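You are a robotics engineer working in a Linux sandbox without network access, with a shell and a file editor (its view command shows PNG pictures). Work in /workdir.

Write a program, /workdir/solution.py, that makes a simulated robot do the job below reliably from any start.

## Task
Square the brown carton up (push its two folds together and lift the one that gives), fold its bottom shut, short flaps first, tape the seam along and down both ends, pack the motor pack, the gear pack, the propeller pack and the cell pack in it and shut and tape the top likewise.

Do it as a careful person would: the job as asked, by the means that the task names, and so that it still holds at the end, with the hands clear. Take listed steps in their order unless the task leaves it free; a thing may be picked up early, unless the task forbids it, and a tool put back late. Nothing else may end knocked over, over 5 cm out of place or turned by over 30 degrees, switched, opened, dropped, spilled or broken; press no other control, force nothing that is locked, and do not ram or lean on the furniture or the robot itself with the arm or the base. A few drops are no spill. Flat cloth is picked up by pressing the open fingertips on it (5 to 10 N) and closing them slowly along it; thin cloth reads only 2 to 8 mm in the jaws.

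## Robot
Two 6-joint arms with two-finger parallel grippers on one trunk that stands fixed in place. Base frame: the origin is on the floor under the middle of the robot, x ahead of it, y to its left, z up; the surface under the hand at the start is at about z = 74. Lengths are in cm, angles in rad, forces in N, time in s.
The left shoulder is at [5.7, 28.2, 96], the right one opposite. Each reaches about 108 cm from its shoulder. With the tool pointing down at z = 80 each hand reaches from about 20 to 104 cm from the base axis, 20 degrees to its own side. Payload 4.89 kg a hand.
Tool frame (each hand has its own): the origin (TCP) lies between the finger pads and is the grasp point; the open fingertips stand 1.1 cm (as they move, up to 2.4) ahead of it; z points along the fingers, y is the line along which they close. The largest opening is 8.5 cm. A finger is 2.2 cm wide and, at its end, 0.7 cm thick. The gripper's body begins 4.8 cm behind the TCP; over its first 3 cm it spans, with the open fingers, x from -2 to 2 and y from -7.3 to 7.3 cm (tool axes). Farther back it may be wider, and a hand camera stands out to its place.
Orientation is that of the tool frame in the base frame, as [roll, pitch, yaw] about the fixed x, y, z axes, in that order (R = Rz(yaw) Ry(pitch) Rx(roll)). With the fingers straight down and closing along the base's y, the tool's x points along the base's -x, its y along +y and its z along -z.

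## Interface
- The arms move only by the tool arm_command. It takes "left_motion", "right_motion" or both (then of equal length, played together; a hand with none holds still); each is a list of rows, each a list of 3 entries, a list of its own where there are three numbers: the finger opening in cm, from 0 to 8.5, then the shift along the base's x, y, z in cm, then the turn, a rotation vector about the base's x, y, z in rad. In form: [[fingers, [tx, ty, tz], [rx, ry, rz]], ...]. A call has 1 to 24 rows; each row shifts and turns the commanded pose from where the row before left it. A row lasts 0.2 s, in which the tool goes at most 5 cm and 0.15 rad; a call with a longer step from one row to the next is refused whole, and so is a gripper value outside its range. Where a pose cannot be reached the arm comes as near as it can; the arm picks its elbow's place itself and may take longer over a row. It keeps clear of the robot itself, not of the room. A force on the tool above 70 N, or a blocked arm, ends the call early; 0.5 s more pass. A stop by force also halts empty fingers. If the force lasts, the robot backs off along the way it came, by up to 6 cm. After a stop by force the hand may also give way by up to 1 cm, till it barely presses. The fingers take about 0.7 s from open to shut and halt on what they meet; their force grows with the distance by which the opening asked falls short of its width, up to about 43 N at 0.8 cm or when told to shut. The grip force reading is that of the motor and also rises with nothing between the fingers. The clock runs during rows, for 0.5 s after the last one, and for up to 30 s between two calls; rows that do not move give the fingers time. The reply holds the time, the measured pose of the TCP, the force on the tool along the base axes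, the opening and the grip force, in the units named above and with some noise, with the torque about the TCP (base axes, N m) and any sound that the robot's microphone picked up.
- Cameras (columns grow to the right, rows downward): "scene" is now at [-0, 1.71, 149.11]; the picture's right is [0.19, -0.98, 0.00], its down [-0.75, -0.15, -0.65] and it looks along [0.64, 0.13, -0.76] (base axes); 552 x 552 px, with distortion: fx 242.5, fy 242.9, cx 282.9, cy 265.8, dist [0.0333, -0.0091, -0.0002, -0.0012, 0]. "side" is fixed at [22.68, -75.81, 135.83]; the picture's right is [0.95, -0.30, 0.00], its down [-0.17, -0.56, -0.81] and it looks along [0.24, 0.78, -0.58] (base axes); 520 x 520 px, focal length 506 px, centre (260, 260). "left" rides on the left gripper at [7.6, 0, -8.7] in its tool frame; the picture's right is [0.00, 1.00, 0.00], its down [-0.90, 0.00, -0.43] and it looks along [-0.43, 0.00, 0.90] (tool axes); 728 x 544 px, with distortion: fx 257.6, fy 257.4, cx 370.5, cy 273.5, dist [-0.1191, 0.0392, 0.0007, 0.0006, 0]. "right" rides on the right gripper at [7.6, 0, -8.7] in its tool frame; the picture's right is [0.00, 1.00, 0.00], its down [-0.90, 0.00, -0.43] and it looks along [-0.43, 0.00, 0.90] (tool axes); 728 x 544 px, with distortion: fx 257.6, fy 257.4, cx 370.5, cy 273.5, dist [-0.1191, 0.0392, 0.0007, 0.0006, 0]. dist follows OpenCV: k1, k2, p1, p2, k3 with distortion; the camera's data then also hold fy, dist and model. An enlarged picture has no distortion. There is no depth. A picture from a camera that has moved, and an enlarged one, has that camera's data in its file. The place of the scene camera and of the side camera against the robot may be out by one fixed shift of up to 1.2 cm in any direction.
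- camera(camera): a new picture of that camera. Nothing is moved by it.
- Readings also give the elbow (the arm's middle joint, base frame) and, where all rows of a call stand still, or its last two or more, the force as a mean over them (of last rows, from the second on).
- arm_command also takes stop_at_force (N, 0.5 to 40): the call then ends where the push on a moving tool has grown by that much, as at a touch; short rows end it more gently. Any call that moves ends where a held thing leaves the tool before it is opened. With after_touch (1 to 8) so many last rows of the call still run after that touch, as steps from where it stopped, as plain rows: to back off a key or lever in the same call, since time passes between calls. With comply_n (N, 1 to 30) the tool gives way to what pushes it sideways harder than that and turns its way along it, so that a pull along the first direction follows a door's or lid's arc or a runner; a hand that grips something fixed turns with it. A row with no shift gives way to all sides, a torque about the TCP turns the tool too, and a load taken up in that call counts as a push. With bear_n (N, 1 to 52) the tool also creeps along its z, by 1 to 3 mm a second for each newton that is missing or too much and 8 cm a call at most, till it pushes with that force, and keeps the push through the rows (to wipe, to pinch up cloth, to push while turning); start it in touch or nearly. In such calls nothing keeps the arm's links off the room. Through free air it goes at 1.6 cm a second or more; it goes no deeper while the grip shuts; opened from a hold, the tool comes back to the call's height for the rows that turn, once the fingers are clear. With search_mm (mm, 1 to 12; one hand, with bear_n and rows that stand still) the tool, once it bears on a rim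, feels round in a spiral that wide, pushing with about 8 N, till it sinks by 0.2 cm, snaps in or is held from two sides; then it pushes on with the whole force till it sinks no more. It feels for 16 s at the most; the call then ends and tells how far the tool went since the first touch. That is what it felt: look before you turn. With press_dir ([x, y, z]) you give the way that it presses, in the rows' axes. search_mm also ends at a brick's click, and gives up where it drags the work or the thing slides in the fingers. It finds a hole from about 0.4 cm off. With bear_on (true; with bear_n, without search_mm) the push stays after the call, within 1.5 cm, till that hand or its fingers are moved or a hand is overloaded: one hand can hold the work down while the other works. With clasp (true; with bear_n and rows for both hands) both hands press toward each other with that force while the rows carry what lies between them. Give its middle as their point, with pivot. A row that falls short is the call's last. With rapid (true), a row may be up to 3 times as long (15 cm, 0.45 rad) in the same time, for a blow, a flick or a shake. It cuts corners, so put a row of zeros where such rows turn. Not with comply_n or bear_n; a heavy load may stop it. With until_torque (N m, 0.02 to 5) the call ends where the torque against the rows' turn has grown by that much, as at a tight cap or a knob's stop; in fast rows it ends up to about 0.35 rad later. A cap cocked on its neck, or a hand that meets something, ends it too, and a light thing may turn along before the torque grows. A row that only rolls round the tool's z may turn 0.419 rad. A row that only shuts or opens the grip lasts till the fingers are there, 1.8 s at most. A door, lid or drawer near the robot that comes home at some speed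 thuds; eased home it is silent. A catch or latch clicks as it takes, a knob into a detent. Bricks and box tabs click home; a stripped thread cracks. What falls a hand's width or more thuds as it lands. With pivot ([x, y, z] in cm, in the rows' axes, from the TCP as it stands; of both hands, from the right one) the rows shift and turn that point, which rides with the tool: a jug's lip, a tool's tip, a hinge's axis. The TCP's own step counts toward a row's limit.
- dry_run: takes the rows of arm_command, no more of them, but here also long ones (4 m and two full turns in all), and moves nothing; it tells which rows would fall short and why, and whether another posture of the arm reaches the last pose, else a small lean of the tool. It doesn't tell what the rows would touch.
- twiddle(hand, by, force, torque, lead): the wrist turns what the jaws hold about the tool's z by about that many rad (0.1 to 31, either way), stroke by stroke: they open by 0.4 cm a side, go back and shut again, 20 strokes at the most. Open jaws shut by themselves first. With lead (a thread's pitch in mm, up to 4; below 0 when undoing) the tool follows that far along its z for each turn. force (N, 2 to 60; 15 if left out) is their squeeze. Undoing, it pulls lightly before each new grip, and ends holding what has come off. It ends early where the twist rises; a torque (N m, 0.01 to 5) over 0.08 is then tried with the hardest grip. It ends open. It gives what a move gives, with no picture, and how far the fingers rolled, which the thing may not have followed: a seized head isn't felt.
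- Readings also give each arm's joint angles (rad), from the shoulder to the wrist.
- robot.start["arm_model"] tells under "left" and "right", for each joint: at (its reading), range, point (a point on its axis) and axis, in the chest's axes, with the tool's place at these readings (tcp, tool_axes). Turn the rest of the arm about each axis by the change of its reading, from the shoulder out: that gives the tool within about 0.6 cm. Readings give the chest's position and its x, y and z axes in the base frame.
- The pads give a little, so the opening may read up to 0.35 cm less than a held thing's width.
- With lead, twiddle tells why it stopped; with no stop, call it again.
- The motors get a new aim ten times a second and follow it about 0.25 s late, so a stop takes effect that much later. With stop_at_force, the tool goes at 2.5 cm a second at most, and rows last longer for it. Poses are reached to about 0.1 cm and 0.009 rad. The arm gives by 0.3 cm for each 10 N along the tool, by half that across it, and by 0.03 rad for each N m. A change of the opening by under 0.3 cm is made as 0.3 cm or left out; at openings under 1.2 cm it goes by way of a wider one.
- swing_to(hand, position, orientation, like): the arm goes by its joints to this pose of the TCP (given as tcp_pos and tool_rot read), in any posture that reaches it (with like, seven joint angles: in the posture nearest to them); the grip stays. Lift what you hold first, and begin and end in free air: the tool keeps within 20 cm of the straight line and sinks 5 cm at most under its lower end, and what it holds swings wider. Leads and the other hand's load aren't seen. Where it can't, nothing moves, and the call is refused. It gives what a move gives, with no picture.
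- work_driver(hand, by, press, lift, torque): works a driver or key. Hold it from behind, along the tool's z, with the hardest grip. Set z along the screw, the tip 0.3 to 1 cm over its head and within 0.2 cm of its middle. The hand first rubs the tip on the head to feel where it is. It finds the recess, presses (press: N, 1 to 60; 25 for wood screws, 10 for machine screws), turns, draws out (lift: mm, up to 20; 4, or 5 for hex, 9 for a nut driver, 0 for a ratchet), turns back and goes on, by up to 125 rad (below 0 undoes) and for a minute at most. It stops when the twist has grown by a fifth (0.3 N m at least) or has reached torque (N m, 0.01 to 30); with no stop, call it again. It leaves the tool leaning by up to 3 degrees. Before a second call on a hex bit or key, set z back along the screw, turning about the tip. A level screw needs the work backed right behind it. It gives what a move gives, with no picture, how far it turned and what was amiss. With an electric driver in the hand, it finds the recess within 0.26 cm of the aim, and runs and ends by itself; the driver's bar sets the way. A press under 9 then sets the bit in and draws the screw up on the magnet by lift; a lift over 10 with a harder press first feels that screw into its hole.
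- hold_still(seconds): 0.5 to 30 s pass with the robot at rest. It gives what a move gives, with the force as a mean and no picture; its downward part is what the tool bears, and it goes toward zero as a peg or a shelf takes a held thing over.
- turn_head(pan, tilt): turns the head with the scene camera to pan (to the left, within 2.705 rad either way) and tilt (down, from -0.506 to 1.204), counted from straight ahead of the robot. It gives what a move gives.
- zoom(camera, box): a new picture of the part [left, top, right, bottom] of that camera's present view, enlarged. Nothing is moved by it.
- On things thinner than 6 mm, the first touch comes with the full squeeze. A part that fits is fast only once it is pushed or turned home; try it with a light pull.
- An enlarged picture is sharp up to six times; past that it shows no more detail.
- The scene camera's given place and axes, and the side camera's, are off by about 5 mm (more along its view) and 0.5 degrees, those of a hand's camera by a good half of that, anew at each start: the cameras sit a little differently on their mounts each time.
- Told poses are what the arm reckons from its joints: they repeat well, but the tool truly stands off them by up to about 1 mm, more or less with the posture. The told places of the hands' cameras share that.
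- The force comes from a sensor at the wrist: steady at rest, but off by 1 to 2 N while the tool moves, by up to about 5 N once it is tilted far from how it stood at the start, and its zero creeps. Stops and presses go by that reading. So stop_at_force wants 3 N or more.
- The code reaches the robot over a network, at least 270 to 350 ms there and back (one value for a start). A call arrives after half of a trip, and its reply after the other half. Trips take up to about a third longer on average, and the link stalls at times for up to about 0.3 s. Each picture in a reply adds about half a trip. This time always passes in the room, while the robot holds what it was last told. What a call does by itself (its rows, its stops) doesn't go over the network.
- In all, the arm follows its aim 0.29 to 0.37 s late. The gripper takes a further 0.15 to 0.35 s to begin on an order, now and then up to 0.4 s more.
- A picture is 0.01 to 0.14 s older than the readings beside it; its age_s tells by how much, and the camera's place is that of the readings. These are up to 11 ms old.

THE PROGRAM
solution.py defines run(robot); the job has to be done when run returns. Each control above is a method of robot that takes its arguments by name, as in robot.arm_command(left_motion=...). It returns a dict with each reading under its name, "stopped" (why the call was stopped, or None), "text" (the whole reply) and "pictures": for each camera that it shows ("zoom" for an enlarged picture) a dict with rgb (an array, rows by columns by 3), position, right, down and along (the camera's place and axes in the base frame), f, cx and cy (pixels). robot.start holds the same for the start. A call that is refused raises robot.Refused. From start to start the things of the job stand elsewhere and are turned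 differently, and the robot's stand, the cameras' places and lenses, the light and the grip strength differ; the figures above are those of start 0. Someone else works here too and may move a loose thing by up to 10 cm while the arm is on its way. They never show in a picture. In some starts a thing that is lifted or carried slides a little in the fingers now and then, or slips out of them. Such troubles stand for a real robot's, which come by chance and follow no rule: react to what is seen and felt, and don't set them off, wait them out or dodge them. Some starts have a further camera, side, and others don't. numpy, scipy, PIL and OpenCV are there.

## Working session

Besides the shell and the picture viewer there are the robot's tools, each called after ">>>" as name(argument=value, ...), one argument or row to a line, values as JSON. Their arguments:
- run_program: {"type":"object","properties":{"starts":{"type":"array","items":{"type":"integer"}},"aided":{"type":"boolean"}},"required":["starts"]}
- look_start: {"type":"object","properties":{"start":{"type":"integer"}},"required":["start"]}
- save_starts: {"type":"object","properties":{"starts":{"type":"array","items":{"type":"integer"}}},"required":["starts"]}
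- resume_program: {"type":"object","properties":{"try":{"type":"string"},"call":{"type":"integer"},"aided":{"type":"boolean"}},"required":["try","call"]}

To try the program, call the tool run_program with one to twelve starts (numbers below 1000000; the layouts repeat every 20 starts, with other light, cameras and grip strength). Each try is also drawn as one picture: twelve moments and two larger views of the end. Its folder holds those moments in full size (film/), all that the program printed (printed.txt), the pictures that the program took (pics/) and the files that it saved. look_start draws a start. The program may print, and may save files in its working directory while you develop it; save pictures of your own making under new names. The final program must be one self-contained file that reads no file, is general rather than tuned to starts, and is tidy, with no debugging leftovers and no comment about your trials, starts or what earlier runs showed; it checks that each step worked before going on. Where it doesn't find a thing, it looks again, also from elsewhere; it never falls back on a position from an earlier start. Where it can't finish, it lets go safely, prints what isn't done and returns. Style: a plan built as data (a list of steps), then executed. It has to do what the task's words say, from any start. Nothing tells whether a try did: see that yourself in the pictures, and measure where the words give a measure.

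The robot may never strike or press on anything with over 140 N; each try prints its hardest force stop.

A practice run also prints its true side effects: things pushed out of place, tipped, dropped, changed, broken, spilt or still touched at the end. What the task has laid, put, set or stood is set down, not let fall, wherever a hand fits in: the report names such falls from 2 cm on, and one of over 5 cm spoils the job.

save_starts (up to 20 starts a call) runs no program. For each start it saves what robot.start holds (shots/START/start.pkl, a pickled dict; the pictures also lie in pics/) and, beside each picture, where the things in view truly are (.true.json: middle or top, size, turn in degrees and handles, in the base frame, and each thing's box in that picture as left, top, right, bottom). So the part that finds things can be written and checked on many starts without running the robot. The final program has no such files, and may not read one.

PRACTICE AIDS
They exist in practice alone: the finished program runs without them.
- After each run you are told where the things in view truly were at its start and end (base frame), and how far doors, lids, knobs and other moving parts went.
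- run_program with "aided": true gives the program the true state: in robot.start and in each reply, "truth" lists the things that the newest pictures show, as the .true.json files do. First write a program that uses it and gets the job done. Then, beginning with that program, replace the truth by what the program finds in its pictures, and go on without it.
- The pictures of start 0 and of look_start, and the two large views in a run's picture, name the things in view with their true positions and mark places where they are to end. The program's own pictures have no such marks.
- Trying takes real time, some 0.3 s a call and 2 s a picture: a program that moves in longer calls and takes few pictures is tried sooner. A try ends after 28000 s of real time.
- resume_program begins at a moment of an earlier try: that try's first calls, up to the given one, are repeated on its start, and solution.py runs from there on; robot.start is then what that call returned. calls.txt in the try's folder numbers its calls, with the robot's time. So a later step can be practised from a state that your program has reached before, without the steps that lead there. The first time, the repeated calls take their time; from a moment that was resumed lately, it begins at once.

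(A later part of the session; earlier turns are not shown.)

>>> run_program(
  starts=[0,7,10,11,12,13,14,15,16,17,18,19],
  aided=true,
)

```text
start 0: the program ran to its end; ended at 881 s after 399 calls; force stops 0; side effects: none; picture: runs/058_start0/film.png
truly, at the start (base frame, cm): brown carton middle [42.0, -12.7, 74.2], turned -119.0 degrees; motor pack middle [53.4, 13.5, 75.9], turned 118.0 degrees; brown carton inside top [38.5, -10.8, 81.8], turned -119.0 degrees; gear pack middle [61.4, 17.7, 75.7], turned 118.0 degrees; propeller pack middle [47.8, 24.1, 75.6], turned 118.0 degrees; cell pack middle [55.8, 28.3, 76.0], turned 118.0 degrees; brown carton front top flap middle [49.3, -16.7, 74.2], turned to 0.0 degrees (shut 90.0, open 0.0); brown carton left top flap middle [50.4, -13.9, 74.8], turned to 0.0 degrees (shut 90.0, open 0.0); brown carton back top flap middle [42.1, -29.9, 75.1], turned to 0.0 degrees (shut 90.0, open 0.0); brown carton left wall middle [43.4, -10.1, 74.8], turned to 2.0 degrees (shut 90.0, open 0.0); brown carton right top flap middle [40.3, -32.3, 74.4], turned to -0.0 degrees (shut 90.0, open 0.0); carton leaflet middle [76.3, -17.8, 87.3], turned -92.0 degrees; brown carton back wall middle [34.7, -25.8, 75.1], turned to 178.0 degrees (shut 90.0, open 0.0); brown carton right wall middle [33.3, -28.4, 74.4], turned to 2.0 degrees (shut 90.0, open 0.0); packing tray middle [54.6, 20.9, 74.7], turned 28.0 degrees; brown carton left bottom flap middle [36.5, -6.2, 74.8], turned to 0.0 degrees (shut 90.0, open 0.0)
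truly, at the end (base frame, cm): brown carton middle [48.7, -19.2, 78.7], turned -111.0 degrees; motor pack middle [42.9, -12.6, 76.2], turned 68.0 degrees; brown carton inside top [41.6, -16.4, 74.8], turned -111.0 degrees; gear pack middle [39.5, -21.0, 76.0], turned 68.0 degrees; propeller pack middle [42.9, -12.6, 78.9], turned 68.0 degrees; cell pack middle [39.6, -21.0, 78.9], turned 68.0 degrees; brown carton back top flap middle [37.7, -15.6, 83.3], turned to 90.0 degrees (shut 90.0, open 0.0); blue tape gun middle [31.2, -48.1, 76.9], turned -26.0 degrees; brown carton right top flap middle [38.8, -23.1, 82.9], turned to 89.7 degrees (shut 90.0, open 0.0); brown carton back wall middle [34.2, -14.2, 78.7], turned to 92.4 degrees (shut 90.0, open 0.0); brown carton left top flap middle [44.1, -10.4, 82.9], turned to 89.7 degrees (shut 90.0, open 0.0); brown carton front top flap middle [45.2, -17.8, 83.3], turned to 90.0 degrees (shut 90.0, open 0.0); brown carton right wall middle [37.6, -26.7, 78.7], turned to 87.6 degrees (shut 90.0, open 0.0); brown carton back bottom flap middle [37.7, -15.6, 74.2], turned to 90.0 degrees (shut 90.0, open 0.0); brown carton right bottom flap middle [38.8, -23.1, 74.5], turned to 89.7 degrees (shut 90.0, open 0.0); brown carton left wall middle [45.3, -6.8, 78.7], turned to 87.6 degrees (shut 90.0, open 0.0)
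truly, parts that move: brown carton front top flap turns from 90 (shut) to 0 (open) degrees: 0 at the start, -15.7 to 90.3 on the way, 90 at the end; brown carton left top flap turns from 90 (shut) to 0 (open) degrees: 0 at the start, 0 to 91.6 on the way, 89.7 at the end; brown carton back top flap turns from 90 (shut) to 0 (open) degrees: 0 at the start, 0 to 90.1 on the way, 90 at the end; brown carton left wall turns from 90 (shut) to 0 (open) degrees: 2 at the start, 2 to 135 on the way, 87.6 at the end; brown carton right top flap turns from 90 (shut) to 0 (open) degrees: -0 at the start, -0 to 92.6 on the way, 89.7 at the end; brown carton back wall turns from 90 (shut) to 0 (open) degrees: 178 at the start, 45 to 178 on the way, 92.4 at the end; brown carton right wall turns from 90 (shut) to 0 (open) degrees: 2 at the start, 2 to 135 on the way, 87.6 at the end; brown carton left bottom flap turns from 90 (shut) to 0 (open) degrees: 0 at the start, 0 to 90 on the way, 89.7 at the end
top: the right hand fell short of its way.
#27 put the tape gun back after the top @386 866s
  387 see_thing tape gun [21.7 -45.5 -26.1] fit 0.46 err [0.3 0.1 0.1]
  search legs_for [  8.   0. -17.] room -12.6 at 1
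  389 snap F[ 0.18 -7.78  4.7 ] B[-0.3   7.55  4.7 ] L[10.56 -0.2   4.7 ] R[-10.77  -0.07   4.7 ] dyaw -0.2 bbf=90 btf=90 bw=92 ftf=90 ltf=90 lw=88 rbf=90 rtf=90 rw=88
Could not put the tape gun back after the top: the right hand fell short of its way.
#27 put the tape gun back after the top @391 872s
  392 see_thing tape gun [21.7 -45.5 -25.9] fit 0.46 err [0.3 0.1 -0.1]
  search legs_for [  8.   0. -17.] room -12.6 at 1
  394 snap F[ 0.18 -7.78  4.7 ] B[-0.3   7.55  4.7 ] L[10.56 -0.2   4.7 ] R[-10.77  -0.07   4.7 ] dyaw -0.2 bbf=90 btf=90 bw=92 ftf=90 ltf=90 lw=88 rbf=90 rtf=90 rw=88
Could not put the tape gun back after the top: the right hand fell short of its way.
Not done: put the tape gun back after the top; check the top's tape; take the hands clear.
END @399 881s

start 7: the program ran to its end; ended at 1413 s after 662 calls; force stops 0; side effects: none; picture: runs/058_start7/film.png
truly, at the start (base frame, cm): brown carton middle [40.5, -20.0, 74.2], turned -90.0 degrees; motor pack middle [50.4, 18.6, 75.9], turned -54.0 degrees; brown carton inside top [36.5, -20.0, 81.8], turned -90.0 degrees; gear pack middle [43.0, 13.3, 75.7], turned -54.0 degrees; propeller pack middle [57.4, 8.9, 75.6], turned -54.0 degrees; cell pack middle [50.0, 3.6, 76.0], turned -54.0 degrees; carton leaflet middle [70.5, -27.5, 87.3], turned -90.0 degrees; packing tray middle [50.2, 11.1, 74.7], turned -144.0 degrees; brown carton back top flap middle [48.9, -35.0, 75.1], turned to 0.0 degrees (shut 90.0, open 0.0); brown carton back wall middle [40.5, -35.0, 75.1], turned to 178.0 degrees (shut 90.0, open 0.0); blue tape gun middle [45.6, -59.5, 76.9], turned 0.0 degrees; brown carton front top flap middle [48.9, -20.0, 74.2], turned to 0.0 degrees (shut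 90.0, open 0.0); brown carton left top flap middle [48.5, -17.0, 74.8], turned to 0.0 degrees (shut 90.0, open 0.0); brown carton back bottom flap middle [32.1, -35.0, 75.1], turned to 0.0 degrees (shut 90.0, open 0.0); brown carton left wall middle [40.5, -17.0, 74.8], turned to 2.0 degrees (shut 90.0, open 0.0)
truly, at the end (base frame, cm): brown carton middle [49.1, -24.1, 78.7], turned -115.0 degrees; motor pack middle [44.0, -16.5, 76.2], turned -117.0 degrees; brown carton inside top [42.1, -20.9, 74.8], turned -115.0 degrees; gear pack middle [39.7, -25.0, 76.0], turned -116.0 degrees; propeller pack middle [44.0, -16.5, 78.9], turned 64.0 degrees; cell pack middle [39.8, -25.1, 78.9], turned -117.0 degrees; brown carton left top flap middle [45.0, -15.0, 82.9], turned to 89.7 degrees (shut 90.0, open 0.0); brown carton right top flap middle [39.0, -27.4, 82.9], turned to 89.7 degrees (shut 90.0, open 0.0); brown carton back top flap middle [38.4, -19.9, 83.3], turned to 90.0 degrees (shut 90.0, open 0.0); brown carton front top flap middle [45.6, -22.5, 83.3], turned to 89.9 degrees (shut 90.0, open 0.0)
truly, parts that move: brown carton back top flap turns from 90 (shut) to 0 (open) degrees: 0 at the start, 0 to 90.3 on the way, 90 at the end; brown carton back wall turns from 90 (shut) to 0 (open) degrees: 178 at the start, 45 to 178 on the way, 92.4 at the end; brown carton front top flap turns from 90 (shut) to 0 (open) degrees: 0 at the start, -13.9 to 90.3 on the way, 89.9 at the end; brown carton left top flap turns from 90 (shut) to 0 (open) degrees: 0 at the start, 0 to 93.6 on the way, 89.7 at the end; brown carton back bottom flap turns from 90 (shut) to 0 (open) degrees: 0 at the start, -13.5 to 90.3 on the way, 90 at the end; brown carton left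 wall turns from 90 (shut) to 0 (open) degrees: 2 at the start, 2 to 135 on the way, 87.6 at the end; brown carton left bottom flap turns from 90 (shut) to 0 (open) degrees: 0 at the start, 0 to 91.2 on the way, 89.7 at the end; brown carton front bottom flap turns from 90 (shut) to 0 (open) degrees: 0 at the start, 0 to 90.3 on the way, 90 at the end
w=88
#27 put the tape gun back after the top @643 1369s
  search lay_gun_down [  0. -22.] room 0.4 at 0
  645 grasp slide 0.0 turn 0.4 fit 0.65 err [-0.0 -0.0 0.2]
  647 1382s lay_gun_down:1465 r4 l[-0.2 -0.3 0.2] R[-0.9 1.4 -2.5]w2.20 STOP row 4 (right hand): the force on the tool changed
  650 see_thing tape gun [35.8 -61.7 2.3] fit 0.43 err [0.4 0.7 -3.3]
#28 check the top's tape @650 1386s
  653 carton 3,4 moved [0.1 -0.1 -0.3] fit 0.42 err [0.4 0.1 -0.3] bbf=90 btf=90 bw=92 fbf=90 ftf=90 lbf=90 ltf=90 lw=88 rbf=90 rtf=90 rw=88
  655 carton 3,4 moved [-0.1 -0.0 0.0] fit 0.35 err [0.2 0.1 -0.0] bbf=90 btf=90 bw=92 fbf=90 ftf=90 lbf=90 ltf=90 lw=88 rbf=90 rtf=90 rw=88
  656 snap F[ 0.14 -7.78  4.7 ] B[-0.6   7.54  4.7 ] L[10.42 -0.01  4.7 ] R[-10.88  -0.24   4.7 ] dyaw 0.0 bbf=90 btf=90 bw=92 fbf=90 ftf=90 lbf=90 ltf=90 lw=88 rbf=90 rtf=90 rw=88
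Could not check the top's tape: the tape is missing on the right end.
Not done: check the top's tape; take the hands clear.
END @662 1413s

start 10: the program ran to its end; ended at 797 s after 360 calls; force stops 0; side effects: none; picture: runs/058_start10/film.png
truly, at the start (base frame, cm): brown carton middle [52.4, -9.2, 74.2], turned -82.0 degrees; motor pack middle [52.7, 19.3, 75.9], turned 49.0 degrees; brown carton inside top [48.5, -9.7, 81.8], turned -82.0 degrees; gear pack middle [59.5, 13.4, 75.7], turned 49.0 degrees; propeller pack middle [60.6, 28.4, 75.6], turned 49.0 degrees; cell pack middle [67.4, 22.5, 76.0], turned 49.0 degrees; packing tray middle [60.0, 20.9, 74.7], turned -41.0 degrees; brown carton back wall middle [54.4, -24.1, 75.1], turned to 178.0 degrees (shut 90.0, open 0.0); brown carton back top flap middle [62.7, -22.9, 75.1], turned to 0.0 degrees (shut 90.0, open 0.0); brown carton back bottom flap middle [46.1, -25.2, 75.1], turned to 0.0 degrees (shut 90.0, open 0.0); brown carton front top flap middle [60.7, -8.1, 74.2], turned to 0.0 degrees (shut 90.0, open 0.0); brown carton left wall middle [52.0, -6.2, 74.8], turned to 2.0 degrees (shut 90.0, open 0.0); brown carton left top flap middle [59.9, -5.1, 74.8], turned to 0.0 degrees (shut 90.0, open 0.0); brown carton front bottom flap middle [44.1, -10.4, 74.2], turned to 0.0 degrees (shut 90.0, open 0.0); brown carton left bottom flap middle [44.1, -7.3, 74.8], turned to 0.0 degrees (shut 90.0, open 0.0)
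truly, at the end (base frame, cm): brown carton middle [62.1, -25.3, 78.7], turned -124.0 degrees; motor pack middle [58.0, -17.6, 76.2], turned 55.0 degrees; gear pack middle [52.7, -25.5, 76.0], turned 56.0 degrees; propeller pack middle [58.1, -17.6, 78.9], turned 56.0 degrees; cell pack middle [52.6, -25.5, 78.9], turned 56.0 degrees; brown carton right top flap middle [51.6, -26.9, 82.9], turned to 90.0 degrees (shut 90.0, open 0.0)
truly, parts that move: brown carton back wall turns from 90 (shut) to 0 (open) degrees: 178 at the start, 45 to 178 on the way, 92.5 at the end; brown carton back top flap turns from 90 (shut) to 0 (open) degrees: 0 at the start, 0 to 90.3 on the way, 90.3 at the end; brown carton back bottom flap turns from 90 (shut) to 0 (open) degrees: 0 at the start, -13.7 to 90.3 on the way, 90 at the end; brown carton front top flap turns from 90 (shut) to 0 (open) degrees: 0 at the start, -14 to 90.3 on the way, 90.3 at the end; brown carton left wall turns from 90 (shut) to 0 (open) degrees: 2 at the start, 2 to 135 on the way, 87.5 at the end; brown carton left top flap turns from 90 (shut) to 0 (open) degrees: 0 at the start, 0 to 92.6 on the way, 90 at the end; brown carton front bottom flap turns from 90 (shut) to 0 (open) degrees: 0 at the start, 0 to 90.3 on the way, 90 at the end; brown carton left bottom flap turns from 90 (shut) to 0 (open) degrees: 0 at the start, 0 to 90.1 on the way, 89.7 at the end
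 1.9 -0.6]w2.21 [-11.33  -5.8   35.  ] heard: snap, rip
  343 754s move:1051 r7 l[0.9 0.3 15.2] R[1.8 2.0 -4.4]w2.21 [-15.33   4.    55.  ] heard: snap
  344 756s tape:1511 r5 L[0.1 0.2 1.9]w6.05 r[1.2 2.1 -3.3] STOP row 3 (left hand): the held thing left the tool; 
  346 snap F[ 0.65 -8.01  4.7 ] B[0.15 7.33 4.7 ] L[11.11 -0.43  4.7 ] R[-10.3   -0.25   4.7 ] dyaw -0.7 bbf=90 btf=90 bw=92 fbf=90 ftf=90 lbf=90 ltf=90 lw=88 rbf=90 rtf=90 rw=88
#27 put the tape gun back after the top @346 758s
  348 grasp slide 0.1 turn -0.3 fit 0.67 err [0.1 0.0 -0.0]
  353 see_thing tape gun [63.3 -59.7 8.3] fit 0.45 err [0.3 0.7 -3.3]
#28 check the top's tape @353 774s
  356 carton 3,4 moved [0.9 -0.2 -0.8] fit 0.39 err [0.5 0.1 -0.0] bbf=90 btf=90 bw=92 fbf=90 ftf=90 lbf=90 ltf=90 lw=88 rbf=90 rtf=90 rw=88
  358 carton 3,4 moved [0.3 -0.1 -2.1] fit 0.47 err [-0.1 0.2 -1.3] bbf=90 btf=90 bw=92 fbf=90 ftf=90 lbf=90 ltf=90 lw=88 rbf=90 rtf=90 rw=88
#29 take the hands clear @358 789s
Done.
END @360 796s

start 11: the program ran to its end; ended at 228 s after 84 calls; force stops 0; side effects: none; picture: runs/058_start11/film.png
truly, at the start (base frame, cm): brown carton middle [52.7, -28.2, 74.2], turned -90.0 degrees; motor pack middle [71.9, 9.4, 75.9], turned -117.0 degrees; brown carton inside top [48.8, -28.2, 81.8], turned -90.0 degrees; gear pack middle [63.9, 13.4, 75.7], turned -117.0 degrees; propeller pack middle [66.5, -1.4, 75.6], turned -117.0 degrees; cell pack middle [58.5, 2.7, 76.0], turned -117.0 degrees; packing tray middle [65.2, 6.0, 74.7], turned 153.0 degrees; carton leaflet middle [75.9, -32.9, 87.3], turned -88.0 degrees; brown carton back top flap middle [61.2, -43.1, 75.1], turned to 0.0 degrees (shut 90.0, open 0.0); brown carton back wall middle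 [52.9, -43.2, 75.1], turned to 178.0 degrees (shut 90.0, open 0.0); blue tape gun middle [53.1, -64.8, 76.9], turned 11.0 degrees; brown carton front top flap middle [61.1, -28.1, 74.2], turned to 0.0 degrees (shut 90.0, open 0.0); brown carton back bottom flap middle [44.5, -43.2, 75.1], turned to 0.0 degrees (shut 90.0, open 0.0); brown carton left top flap middle [60.7, -25.1, 74.8], turned to 0.0 degrees (shut 90.0, open 0.0); brown carton left wall middle [52.7, -25.2, 74.8], turned to 2.0 degrees (shut 90.0, open 0.0); brown carton front bottom flap middle [44.4, -28.2, 74.2], turned to 0.0 degrees (shut 90.0, open 0.0)
truly, at the end (base frame, cm): brown carton middle [49.7, -30.6, 74.2], turned -97.0 degrees; motor pack middle [71.9, 9.4, 75.9], turned -117.0 degrees; brown carton inside top [45.7, -30.1, 81.8], turned -97.0 degrees; gear pack middle [63.9, 13.4, 75.7], turned -117.0 degrees; propeller pack middle [66.5, -1.4, 75.6], turned -117.0 degrees; cell pack middle [58.5, 2.7, 76.0], turned -117.0 degrees
truly, parts that move: brown carton back top flap turns from 90 (shut) to 0 (open) degrees: 0 at the start, 0 to 0 on the way, 0 at the end; brown carton back wall turns from 90 (shut) to 0 (open) degrees: 178 at the start, 45 to 178 on the way, 98.6 at the end; brown carton front top flap turns from 90 (shut) to 0 (open) degrees: 0 at the start, 0 to 0 on the way, 0 at the end; brown carton back bottom flap turns from 90 (shut) to 0 (open) degrees: 0 at the start, 0 to 0.4 on the way, 0.4 at the end; brown carton left top flap turns from 90 (shut) to 0 (open) degrees: 0 at the start, 0 to 0 on the way, 0 at the end; brown carton left wall turns from 90 (shut) to 0 (open) degrees: 2 at the start, 2 to 135 on the way, 81.4 at the end; brown carton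 front bottom flap turns from 90 (shut) to 0 (open) degrees: 0 at the start, 0 to 0.1 on the way, 0.1 at the end; brown carton left bottom flap turns from 90 (shut) to 0 (open) degrees: 0 at the start, 0 to 1.5 on the way, 1.2 at the end
9] bw=99 lw=81 rw=81
  77 carton 0,0 moved [-0.8 -4.2 -8.8] fit 0.20 err [0.4 0.1 -1.0] bw=99 lw=81 rw=81
  78 snap F[-0.09 -4.38  0.2 ] B[-2.29 -4.05 15.4 ] L[ 9.39 -5.61  7.8 ] R[-11.77  -2.72   7.8 ] dyaw -7.8 bw=99 lw=81 rw=81
Could not turn it bottom up: the carton is not to be seen as it should be.
Not done: turn it bottom up; set it down to work on; fold the bottom's short flaps; fold the bottom's long flaps; see where the bottom's seam lies; take the tape gun for the bottom; tape the bottom; put the tape gun back after the bottom; check the bottom's tape; take the carton to where it can be turned; lay it on its side; stand it upright; set it down to pack; find the packs; pack the motor pack; pack the gear pack; pack the propeller pack; pack the cell pack; fold the top's short flaps; fold the top's long flaps; see where the top's seam lies; take the tape gun for the top; tape the top; put the tape gun back after the top; check the top's tape; take the hands clear.
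END @84 228s

start 12: the program ran to its end; ended at 756 s after 314 calls; force stops 0; side effects: none; picture: runs/058_start12/film.png
truly, at the start (base frame, cm): brown carton middle [55.5, -28.3, 74.2], turned -111.0 degrees; motor pack middle [59.5, -0.8, 75.9], turned 92.0 degrees; brown carton inside top [51.8, -26.8, 81.8], turned -111.0 degrees; gear pack middle [68.5, -0.4, 75.7], turned 92.0 degrees; propeller pack middle [59.1, 11.2, 75.6], turned 92.0 degrees; cell pack middle [68.1, 11.6, 76.0], turned 92.0 degrees; packing tray middle [63.8, 5.4, 74.7], turned 2.0 degrees; brown carton back wall middle [50.1, -42.2, 75.1], turned to 178.0 degrees (shut 90.0, open 0.0); brown carton back bottom flap middle [42.3, -39.2, 75.1], turned to 0.0 degrees (shut 90.0, open 0.0); brown carton back top flap middle [57.9, -45.3, 75.1], turned to 0.0 degrees (shut 90.0, open 0.0); brown carton right wall middle [49.0, -45.1, 74.4], turned to 2.0 degrees (shut 90.0, open 0.0); brown carton left wall middle [56.6, -25.5, 74.8], turned to 2.0 degrees (shut 90.0, open 0.0); brown carton front bottom flap middle [47.7, -25.2, 74.2], turned to 0.0 degrees (shut 90.0, open 0.0); brown carton right bottom flap middle [41.5, -42.2, 74.4], turned to -0.0 degrees (shut 90.0, open 0.0); brown carton left bottom flap middle [49.1, -22.6, 74.8], turned to 0.0 degrees (shut 90.0, open 0.0); brown carton front top flap middle [63.3, -31.3, 74.2], turned to 0.0 degrees (shut 90.0, open 0.0)
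truly, at the end (base frame, cm): brown carton middle [58.2, -35.4, 78.7], turned -129.0 degrees; motor pack middle [55.3, -27.4, 76.2], turned 47.0 degrees; brown carton inside top [52.2, -30.6, 74.8], turned -129.0 degrees; gear pack middle [48.7, -34.6, 76.0], turned 47.0 degrees; propeller pack middle [55.2, -27.4, 78.9], turned 47.0 degrees; cell pack middle [48.8, -34.5, 78.9], turned 47.0 degrees; brown carton right top flap middle [47.6, -36.0, 82.9], turned to 90.0 degrees (shut 90.0, open 0.0); brown carton back top flap middle [48.9, -28.6, 83.3], turned to 90.3 degrees (shut 90.0, open 0.0); brown carton front top flap middle [55.2, -33.0, 83.3], turned to 90.3 degrees (shut 90.0, open 0.0); brown carton right wall middle [45.3, -39.1, 78.7], turned to 87.6 degrees (shut 90.0, open 0.0)
truly, parts that move: brown carton back wall turns from 90 (shut) to 0 (open) degrees: 178 at the start, 45 to 178 on the way, 92.4 at the end; brown carton back bottom flap turns from 90 (shut) to 0 (open) degrees: 0 at the start, -14.4 to 90.3 on the way, 90 at the end; brown carton back top flap turns from 90 (shut) to 0 (open) degrees: 0 at the start, 0 to 90.3 on the way, 90.3 at the end; brown carton right wall turns from 90 (shut) to 0 (open) degrees: 2 at the start, 2 to 135 on the way, 87.6 at the end; brown carton left wall turns from 90 (shut) to 0 (open) degrees: 2 at the start, 2 to 135 on the way, 87.6 at the end; brown carton front bottom flap turns from 90 (shut) to 0 (open) degrees: 0 at the start, 0 to 90.3 on the way, 90 at the end; brown carton right bottom flap turns from 90 (shut) to 0 (open) degrees: -0 at the start, -0 to 92 on the way, 89.7 at the end; brown carton left bottom flap turns from 90 (shut) to 0 (open) degrees: 0 at the start, 0 to 90 on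 the way, 89.7 at the end
.7 -0.2 -1.9]w2.19 [-12.16  -5.8   35.  ] heard: snap, rip
  298 714s move:1051 r7 l[-1.7 0.5 9.2] R[0.1 0.2 -4.6]w2.19 [-16.16   4.    55.  ] heard: snap
  299 716s tape:1511 r5 L[-0.7 -0.2 -2.9]w6.03 r[0.0 0.0 -4.9] STOP row 3 (left hand): the held thing left the tool; 
  301 snap F[ 0.23 -7.37  4.7 ] B[-0.57  7.97  4.7 ] L[10.53  0.43  4.7 ] R[-10.87   0.17   4.7 ] dyaw 0.8 bbf=90 btf=90 bw=92 fbf=90 ftf=90 ltf=90 lw=88 rbf=90 rtf=90 rw=88
#27 put the tape gun back after the top @301 718s
  303 grasp slide 0.0 turn -0.2 fit 0.67 err [-0.0 0.0 -0.0]
  308 see_thing tape gun [44.2 -68.2 4.7] fit 0.46 err [0.9 0.0 0.3]
#28 check the top's tape @308 734s
  311 carton 3,4 moved [0.2 0.2 -0.3] fit 0.49 err [0.4 -0.2 -1.1] bbf=90 btf=90 bw=92 fbf=90 ftf=90 lbf=90 ltf=90 lw=88 rbf=90 rtf=90 rw=88
  313 carton 3,4 moved [-0.6 0.7 0.8] fit 0.24 err [-0.4 0.4 -0.0] bbf=90 btf=90 bw=92 fbf=90 ftf=90 lbf=90 ltf=90 lw=88 rbf=90 rtf=90 rw=88
#29 take the hands clear @313 749s
Done.
END @314 756s

start 13: the program ran to its end; ended at 775 s after 330 calls; force stops 0; side effects: none; picture: runs/058_start13/film.png
truly, at the start (base frame, cm): brown carton middle [48.3, -24.2, 74.2], turned -90.0 degrees; motor pack middle [36.5, 12.5, 75.9], turned 27.0 degrees; brown carton inside top [44.3, -24.2, 81.8], turned -90.0 degrees; gear pack middle [40.6, 4.5, 75.7], turned 27.0 degrees; propeller pack middle [47.1, 18.0, 75.6], turned 27.0 degrees; cell pack middle [51.3, 10.0, 76.0], turned 27.0 degrees; brown carton back wall middle [48.4, -39.2, 75.1], turned to 178.0 degrees (shut 90.0, open 0.0); brown carton back top flap middle [56.8, -39.1, 75.1], turned to 0.0 degrees (shut 90.0, open 0.0); brown carton left wall middle [48.3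, -21.2, 74.8], turned to 2.0 degrees (shut 90.0, open 0.0); brown carton front top flap middle [56.7, -24.1, 74.2], turned to 0.0 degrees (shut 90.0, open 0.0); brown carton right wall middle [48.4, -42.2, 74.4], turned to 2.0 degrees (shut 90.0, open 0.0); brown carton left top flap middle [56.3, -21.1, 74.8], turned to 0.0 degrees (shut 90.0, open 0.0); brown carton back bottom flap middle [40.0, -39.2, 75.1], turned to 0.0 degrees (shut 90.0, open 0.0); brown carton right top flap middle [56.4, -42.1, 74.4], turned to -0.0 degrees (shut 90.0, open 0.0); brown carton front bottom flap middle [39.9, -24.3, 74.2], turned to 0.0 degrees (shut 90.0, open 0.0); brown carton left bottom flap middle [40.3, -21.2, 74.8], turned to 0.0 degrees (shut 90.0, open 0.0)
truly, at the end (base frame, cm): brown carton middle [52.2, -27.5, 78.7], turned -120.0 degrees; motor pack middle [47.7, -19.7, 76.2], turned 59.0 degrees; brown carton inside top [45.6, -23.6, 74.8], turned -120.0 degrees; gear pack middle [42.9, -27.8, 76.0], turned 59.0 degrees; propeller pack middle [47.6, -19.7, 78.9], turned 59.0 degrees; cell pack middle [42.9, -27.6, 78.9], turned 59.0 degrees; brown carton right top flap middle [41.8, -29.7, 82.9], turned to 90.0 degrees (shut 90.0, open 0.0); brown carton right wall middle [40.0, -33.0, 78.7], turned to 87.5 degrees (shut 90.0, open 0.0); brown carton front top flap middle [48.9, -25.5, 83.3], turned to 90.3 degrees (shut 90.0, open 0.0)
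truly, parts that move: brown carton back wall turns from 90 (shut) to 0 (open) degrees: 178 at the start, 45 to 178 on the way, 92.5 at the end; brown carton back top flap turns from 90 (shut) to 0 (open) degrees: 0 at the start, 0 to 90.3 on the way, 90.3 at the end; brown carton left wall turns from 90 (shut) to 0 (open) degrees: 2 at the start, 2 to 135 on the way, 87.5 at the end; brown carton front top flap turns from 90 (shut) to 0 (open) degrees: 0 at the start, -15.3 to 90.3 on the way, 90.3 at the end; brown carton right wall turns from 90 (shut) to 0 (open) degrees: 2 at the start, 2 to 135 on the way, 87.5 at the end; brown carton left top flap turns from 90 (shut) to 0 (open) degrees: 0 at the start, 0 to 91.3 on the way, 90 at the end; brown carton back bottom flap turns from 90 (shut) to 0 (open) degrees: 0 at the start, -14 to 90.3 on the way, 90 at the end; brown carton right top flap turns from 90 (shut) to 0 (open) degrees: -0 at the start, -0 to 92.3 on the way, 90 at the end
14.4] R[-4.2 0.6 2.5]w2.25 [-12.02  -5.8   35.  ] heard: rip
  314 735s move:1051 r7 l[1.9 -0.1 14.4] R[0.5 0.7 -0.2]w2.25 [-16.02   4.    55.  ] heard: snap
  315 736s tape:1511 r5 L[1.0 -0.6 0.9]w6.03 r[0.9 0.5 -0.5] STOP row 3 (left hand): the held thing left the tool; 
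  317 snap F[ 0.   -7.61  4.7 ] B[-0.54  7.82  4.7 ] L[10.44  0.1   4.7 ] R[-10.89   0.17   4.7 ] dyaw 0.2 bbf=90 btf=90 bw=92 fbf=90 ftf=90 ltf=90 lw=88 rbf=90 rtf=90 rw=88
#27 put the tape gun back after the top @317 738s
  319 grasp slide 0.1 turn -0.6 fit 0.69 err [0.0 -0.0 0.1]
  324 see_thing tape gun [36.5 -54.4 -19.4] fit 0.49 err [0.6 0.0 0.4]
#28 check the top's tape @324 753s
  327 carton 3,4 moved [0.0 0.2 -1.3] fit 0.46 err [0.2 0.1 -1.5] bbf=90 btf=90 bw=92 fbf=90 ftf=90 lbf=90 ltf=90 lw=88 rbf=90 rtf=90 rw=88
  329 carton 3,4 moved [-0.5 0.2 2.6] fit 0.28 err [-0.3 0.1 2.3] bbf=90 btf=90 bw=92 fbf=90 ftf=90 lbf=90 ltf=90 lw=88 rbf=90 rtf=90 rw=88
#29 take the hands clear @329 768s
Done.
END @330 775s

start 14: the program ran to its end; ended at 789 s after 405 calls; force stops 0; side effects: none; picture: runs/058_start14/film.png
truly, at the start (base frame, cm): brown carton middle [46.3, -21.3, 74.2], turned -83.0 degrees; motor pack middle [54.5, 1.5, 75.9], turned 136.0 degrees; brown carton inside top [42.4, -21.7, 81.8], turned -83.0 degrees; gear pack middle [60.7, 8.0, 75.7], turned 136.0 degrees; propeller pack middle [45.9, 9.9, 75.6], turned 136.0 degrees; cell pack middle [52.1, 16.3, 76.0], turned 136.0 degrees; brown carton back wall middle [48.2, -36.1, 75.1], turned to 178.0 degrees (shut 90.0, open 0.0); brown carton back top flap middle [56.5, -35.1, 75.1], turned to 0.0 degrees (shut 90.0, open 0.0); brown carton right wall middle [48.5, -39.1, 74.4], turned to 2.0 degrees (shut 90.0, open 0.0); brown carton right top flap middle [56.5, -38.1, 74.4], turned to -0.0 degrees (shut 90.0, open 0.0); packing tray middle [53.3, 8.9, 74.7], turned 46.0 degrees; brown carton back bottom flap middle [39.8, -37.2, 75.1], turned to 0.0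 degrees (shut 90.0, open 0.0); brown carton right bottom flap middle [40.6, -40.1, 74.4], turned to -0.0 degrees (shut 90.0, open 0.0); brown carton front top flap middle [54.6, -20.2, 74.2], turned to 0.0 degrees (shut 90.0, open 0.0); brown carton left wall middle [45.9, -18.3, 74.8], turned to 2.0 degrees (shut 90.0, open 0.0); brown carton left top flap middle [53.9, -17.3, 74.8], turned to 0.0 degrees (shut 90.0, open 0.0)
truly, at the end (base frame, cm): brown carton middle [45.6, -23.3, 86.1], turned -127.0 degrees; motor pack middle [54.5, 1.5, 75.9], turned 136.0 degrees; brown carton inside top [51.7, -27.9, 90.1], turned -127.0 degrees; gear pack middle [60.7, 8.0, 75.7], turned 136.0 degrees; propeller pack middle [45.9, 9.9, 75.6], turned 136.0 degrees; cell pack middle [52.1, 16.3, 76.0], turned 136.0 degrees; blue tape gun middle [51.5, -61.3, 76.9], turned -2.0 degrees; brown carton right wall middle [45.1, -36.7, 86.1], turned to 87.5 degrees (shut 90.0, open 0.0); brown carton right bottom flap middle [47.5, -33.8, 90.3], turned to 89.7 degrees (shut 90.0, open 0.0); brown carton left bottom flap middle [55.5, -22.6, 90.3], turned to 89.7 degrees (shut 90.0, open 0.0); brown carton front bottom flap middle [48.6, -25.6, 90.7], turned to 90.0 degrees (shut 90.0, open 0.0); brown carton back bottom flap middle [54.4, -30.8, 90.7], turned to 89.9 degrees (shut 90.0, open 0.0); brown carton right top flap middle [45.1, -36.7, 78.2], turned to -0.0 degrees (shut 90.0, open 0.0); brown carton left wall middle [57.9, -19.7, 86.1], turned to 87.5 degrees (shut 90.0, open 0.0); brown carton back wall middle [57.5, -33.1, 86.1], turned to 92.5 degrees (shut 90.0, open 0.0); brown carton back top flap middle [57.4, -33.0, 77.8], turned to 1.1 degrees (shut 90.0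, open 0.0)
truly, parts that move: brown carton back wall turns from 90 (shut) to 0 (open) degrees: 178 at the start, 45 to 178 on the way, 92.5 at the end; brown carton back top flap turns from 90 (shut) to 0 (open) degrees: 0 at the start, 0 to 8.1 on the way, 1.1 at the end; brown carton right wall turns from 90 (shut) to 0 (open) degrees: 2 at the start, 2 to 135 on the way, 87.5 at the end; brown carton right top flap turns from 90 (shut) to 0 (open) degrees: -0 at the start, -0 to -0 on the way, -0 at the end; brown carton back bottom flap turns from 90 (shut) to 0 (open) degrees: 0 at the start, -13.9 to 90.3 on the way, 89.9 at the end; brown carton right bottom flap turns from 90 (shut) to 0 (open) degrees: -0 at the start, -0 to 93.1 on the way, 89.7 at the end; brown carton front top flap turns from 90 (shut) to 0 (open) degrees: 0 at the start, -0.2 to 4.2 on the way, 1.7 at the end; brown carton left wall turns from 90 (shut) to 0 (open) degrees: 2 at the start, 2 to 135 on the way, 87.5 at the end
ck after the bottom @388 756s
  390 grasp slide 0.0 turn 0.5 fit 0.61 err [-0.1 0.0 0.3]
  395 see_thing tape gun [41.5 -62.7 -2.1] fit 0.50 err [0.5 0.1 0.1]
#12 check the bottom's tape @395 770s
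  398 carton 1,2 moved [0.1 0.1 0.3] fit 0.41 err [0.1 -0.1 0.2] bbf=90 bw=92 fbf=90 lbf=90 lw=88 rbf=90 rw=88
  399 snap F[ 0.42  7.8  12.1 ] B[-0.23 -7.6  12.1 ] L[10.71  0.15 12.1 ] R[-10.57   0.12  12.1 ] dyaw 0.1 bbf=90 bw=92 fbf=90 lbf=90 lw=88 rbf=90 rw=88
Could not check the bottom's tape: the tape is missing on the left seam.
Not done: check the bottom's tape; take the carton to where it can be turned; lay it on its side; stand it upright; set it down to pack; find the packs; pack the motor pack; pack the gear pack; pack the propeller pack; pack the cell pack; fold the top's short flaps; fold the top's long flaps; see where the top's seam lies; take the tape gun for the top; tape the top; put the tape gun back after the top; check the top's tape; take the hands clear.
END @405 789s

start 15: the program ran to its end; ended at 768 s after 332 calls; force stops 0; side effects: none; picture: runs/058_start15/film.png
truly, at the start (base frame, cm): brown carton middle [48.0, -20.9, 74.2], turned -84.0 degrees; motor pack middle [59.1, 2.8, 75.9], turned 171.0 degrees; brown carton inside top [44.0, -21.3, 81.8], turned -84.0 degrees; gear pack middle [60.5, 11.6, 75.7], turned 171.0 degrees; propeller pack middle [47.2, 4.7, 75.6], turned 171.0 degrees; cell pack middle [48.7, 13.6, 76.0], turned 171.0 degrees; packing tray middle [53.9, 8.2, 74.7], turned 81.0 degrees; brown carton back top flap middle [58.0, -34.8, 75.1], turned to 0.0 degrees (shut 90.0, open 0.0); brown carton back wall middle [49.6, -35.8, 75.1], turned to 178.0 degrees (shut 90.0, open 0.0); blue tape gun middle [65.7, -60.6, 76.9], turned -12.0 degrees; brown carton left top flap middle [55.6, -17.0, 74.8], turned to 0.0 degrees (shut 90.0, open 0.0); brown carton front top flap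 middle [56.3, -19.9, 74.2], turned to 0.0 degrees (shut 90.0, open 0.0); brown carton left wall middle [47.6, -17.9, 74.8], turned to 2.0 degrees (shut 90.0, open 0.0); brown carton back bottom flap middle [41.3, -36.7, 75.1], turned to 0.0 degrees (shut 90.0, open 0.0); carton leaflet middle [90.0, -18.2, 87.3], turned -84.0 degrees; brown carton left bottom flap middle [39.7, -18.8, 74.8], turned to 0.0 degrees (shut 90.0, open 0.0)
truly, at the end (base frame, cm): brown carton middle [58.0, -31.3, 78.7], turned -130.0 degrees; motor pack middle [54.6, -23.3, 76.2], turned -129.0 degrees; brown carton inside top [52.0, -26.4, 74.8], turned -130.0 degrees; gear pack middle [48.8, -30.3, 76.0], turned 51.0 degrees; propeller pack middle [54.6, -23.2, 78.9], turned -129.0 degrees; cell pack middle [48.8, -30.4, 78.9], turned 51.0 degrees; brown carton right top flap middle [47.4, -31.9, 82.9], turned to 90.0 degrees (shut 90.0, open 0.0); brown carton right wall middle [45.0, -34.9, 78.7], turned to 87.5 degrees (shut 90.0, open 0.0); brown carton front top flap middle [55.0, -28.9, 83.3], turned to 90.2 degrees (shut 90.0, open 0.0); brown carton back top flap middle [48.7, -24.5, 83.3], turned to 90.3 degrees (shut 90.0, open 0.0)
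truly, parts that move: brown carton back top flap turns from 90 (shut) to 0 (open) degrees: 0 at the start, 0 to 90.3 on the way, 90.3 at the end; brown carton back wall turns from 90 (shut) to 0 (open) degrees: 178 at the start, 45 to 178 on the way, 92.5 at the end; brown carton left top flap turns from 90 (shut) to 0 (open) degrees: 0 at the start, 0 to 96.6 on the way, 90 at the end; brown carton front top flap turns from 90 (shut) to 0 (open) degrees: 0 at the start, -15.3 to 90.3 on the way, 90.2 at the end; brown carton left wall turns from 90 (shut) to 0 (open) degrees: 2 at the start, 2 to 135 on the way, 87.5 at the end; brown carton back bottom flap turns from 90 (shut) to 0 (open) degrees: 0 at the start, -14 to 90.3 on the way, 90 at the end; brown carton left bottom flap turns from 90 (shut) to 0 (open) degrees: 0 at the start, 0 to 94.9 on the way, 89.7 at the end; brown carton front bottom flap turns from 90 (shut) to 0 (open) degrees: 0 at the start, 0 to 90.3 on the way, 90 at the end
-4.2 1.1 1.2]w2.18 [-12.14  -5.8   35.  ] heard: snap, rip
  315 724s move:1051 r7 l[0.8 0.7 13.4] R[1.7 1.5 -1.8]w2.18 [-16.14   4.    55.  ] heard: snap
  316 726s tape:1511 r5 L[0.7 -0.2 -0.5]w6.12 r[1.7 1.5 -1.3] STOP row 3 (left hand): the held thing left the tool; 
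  318 snap F[ 0.02 -7.62  4.7 ] B[-0.7   7.78  4.7 ] L[10.32  0.17  4.7 ] R[-11.06   0.07   4.7 ] dyaw -0.2 bbf=90 btf=90 bw=92 fbf=90 ftf=90 ltf=90 lw=88 rbf=90 rtf=90 rw=88
#27 put the tape gun back after the top @318 727s
  320 grasp slide 0.0 turn 0.5 fit 0.63 err [0.1 -0.0 0.2]
  325 see_thing tape gun [55.5 -60.9 -9.1] fit 0.45 err [0.6 0.1 0.1]
#28 check the top's tape @325 744s
  328 carton 3,4 moved [-0.4 0.1 -0.5] fit 0.45 err [-0.0 -0.0 -0.3] bbf=90 btf=90 bw=92 fbf=90 ftf=90 lbf=90 ltf=90 lw=88 rbf=90 rtf=90 rw=88
  330 carton 3,4 moved [-0.5 0.4 3.6] fit 0.37 err [-0.1 0.3 3.8] bbf=90 btf=90 bw=92 fbf=90 ftf=90 lbf=90 ltf=90 lw=88 rbf=90 rtf=90 rw=88
#29 take the hands clear @330 759s
Done.
END @332 767s

start 16: the program ran to its end; ended at 717 s after 318 calls; force stops 0; side effects: none; picture: runs/058_start16/film.png
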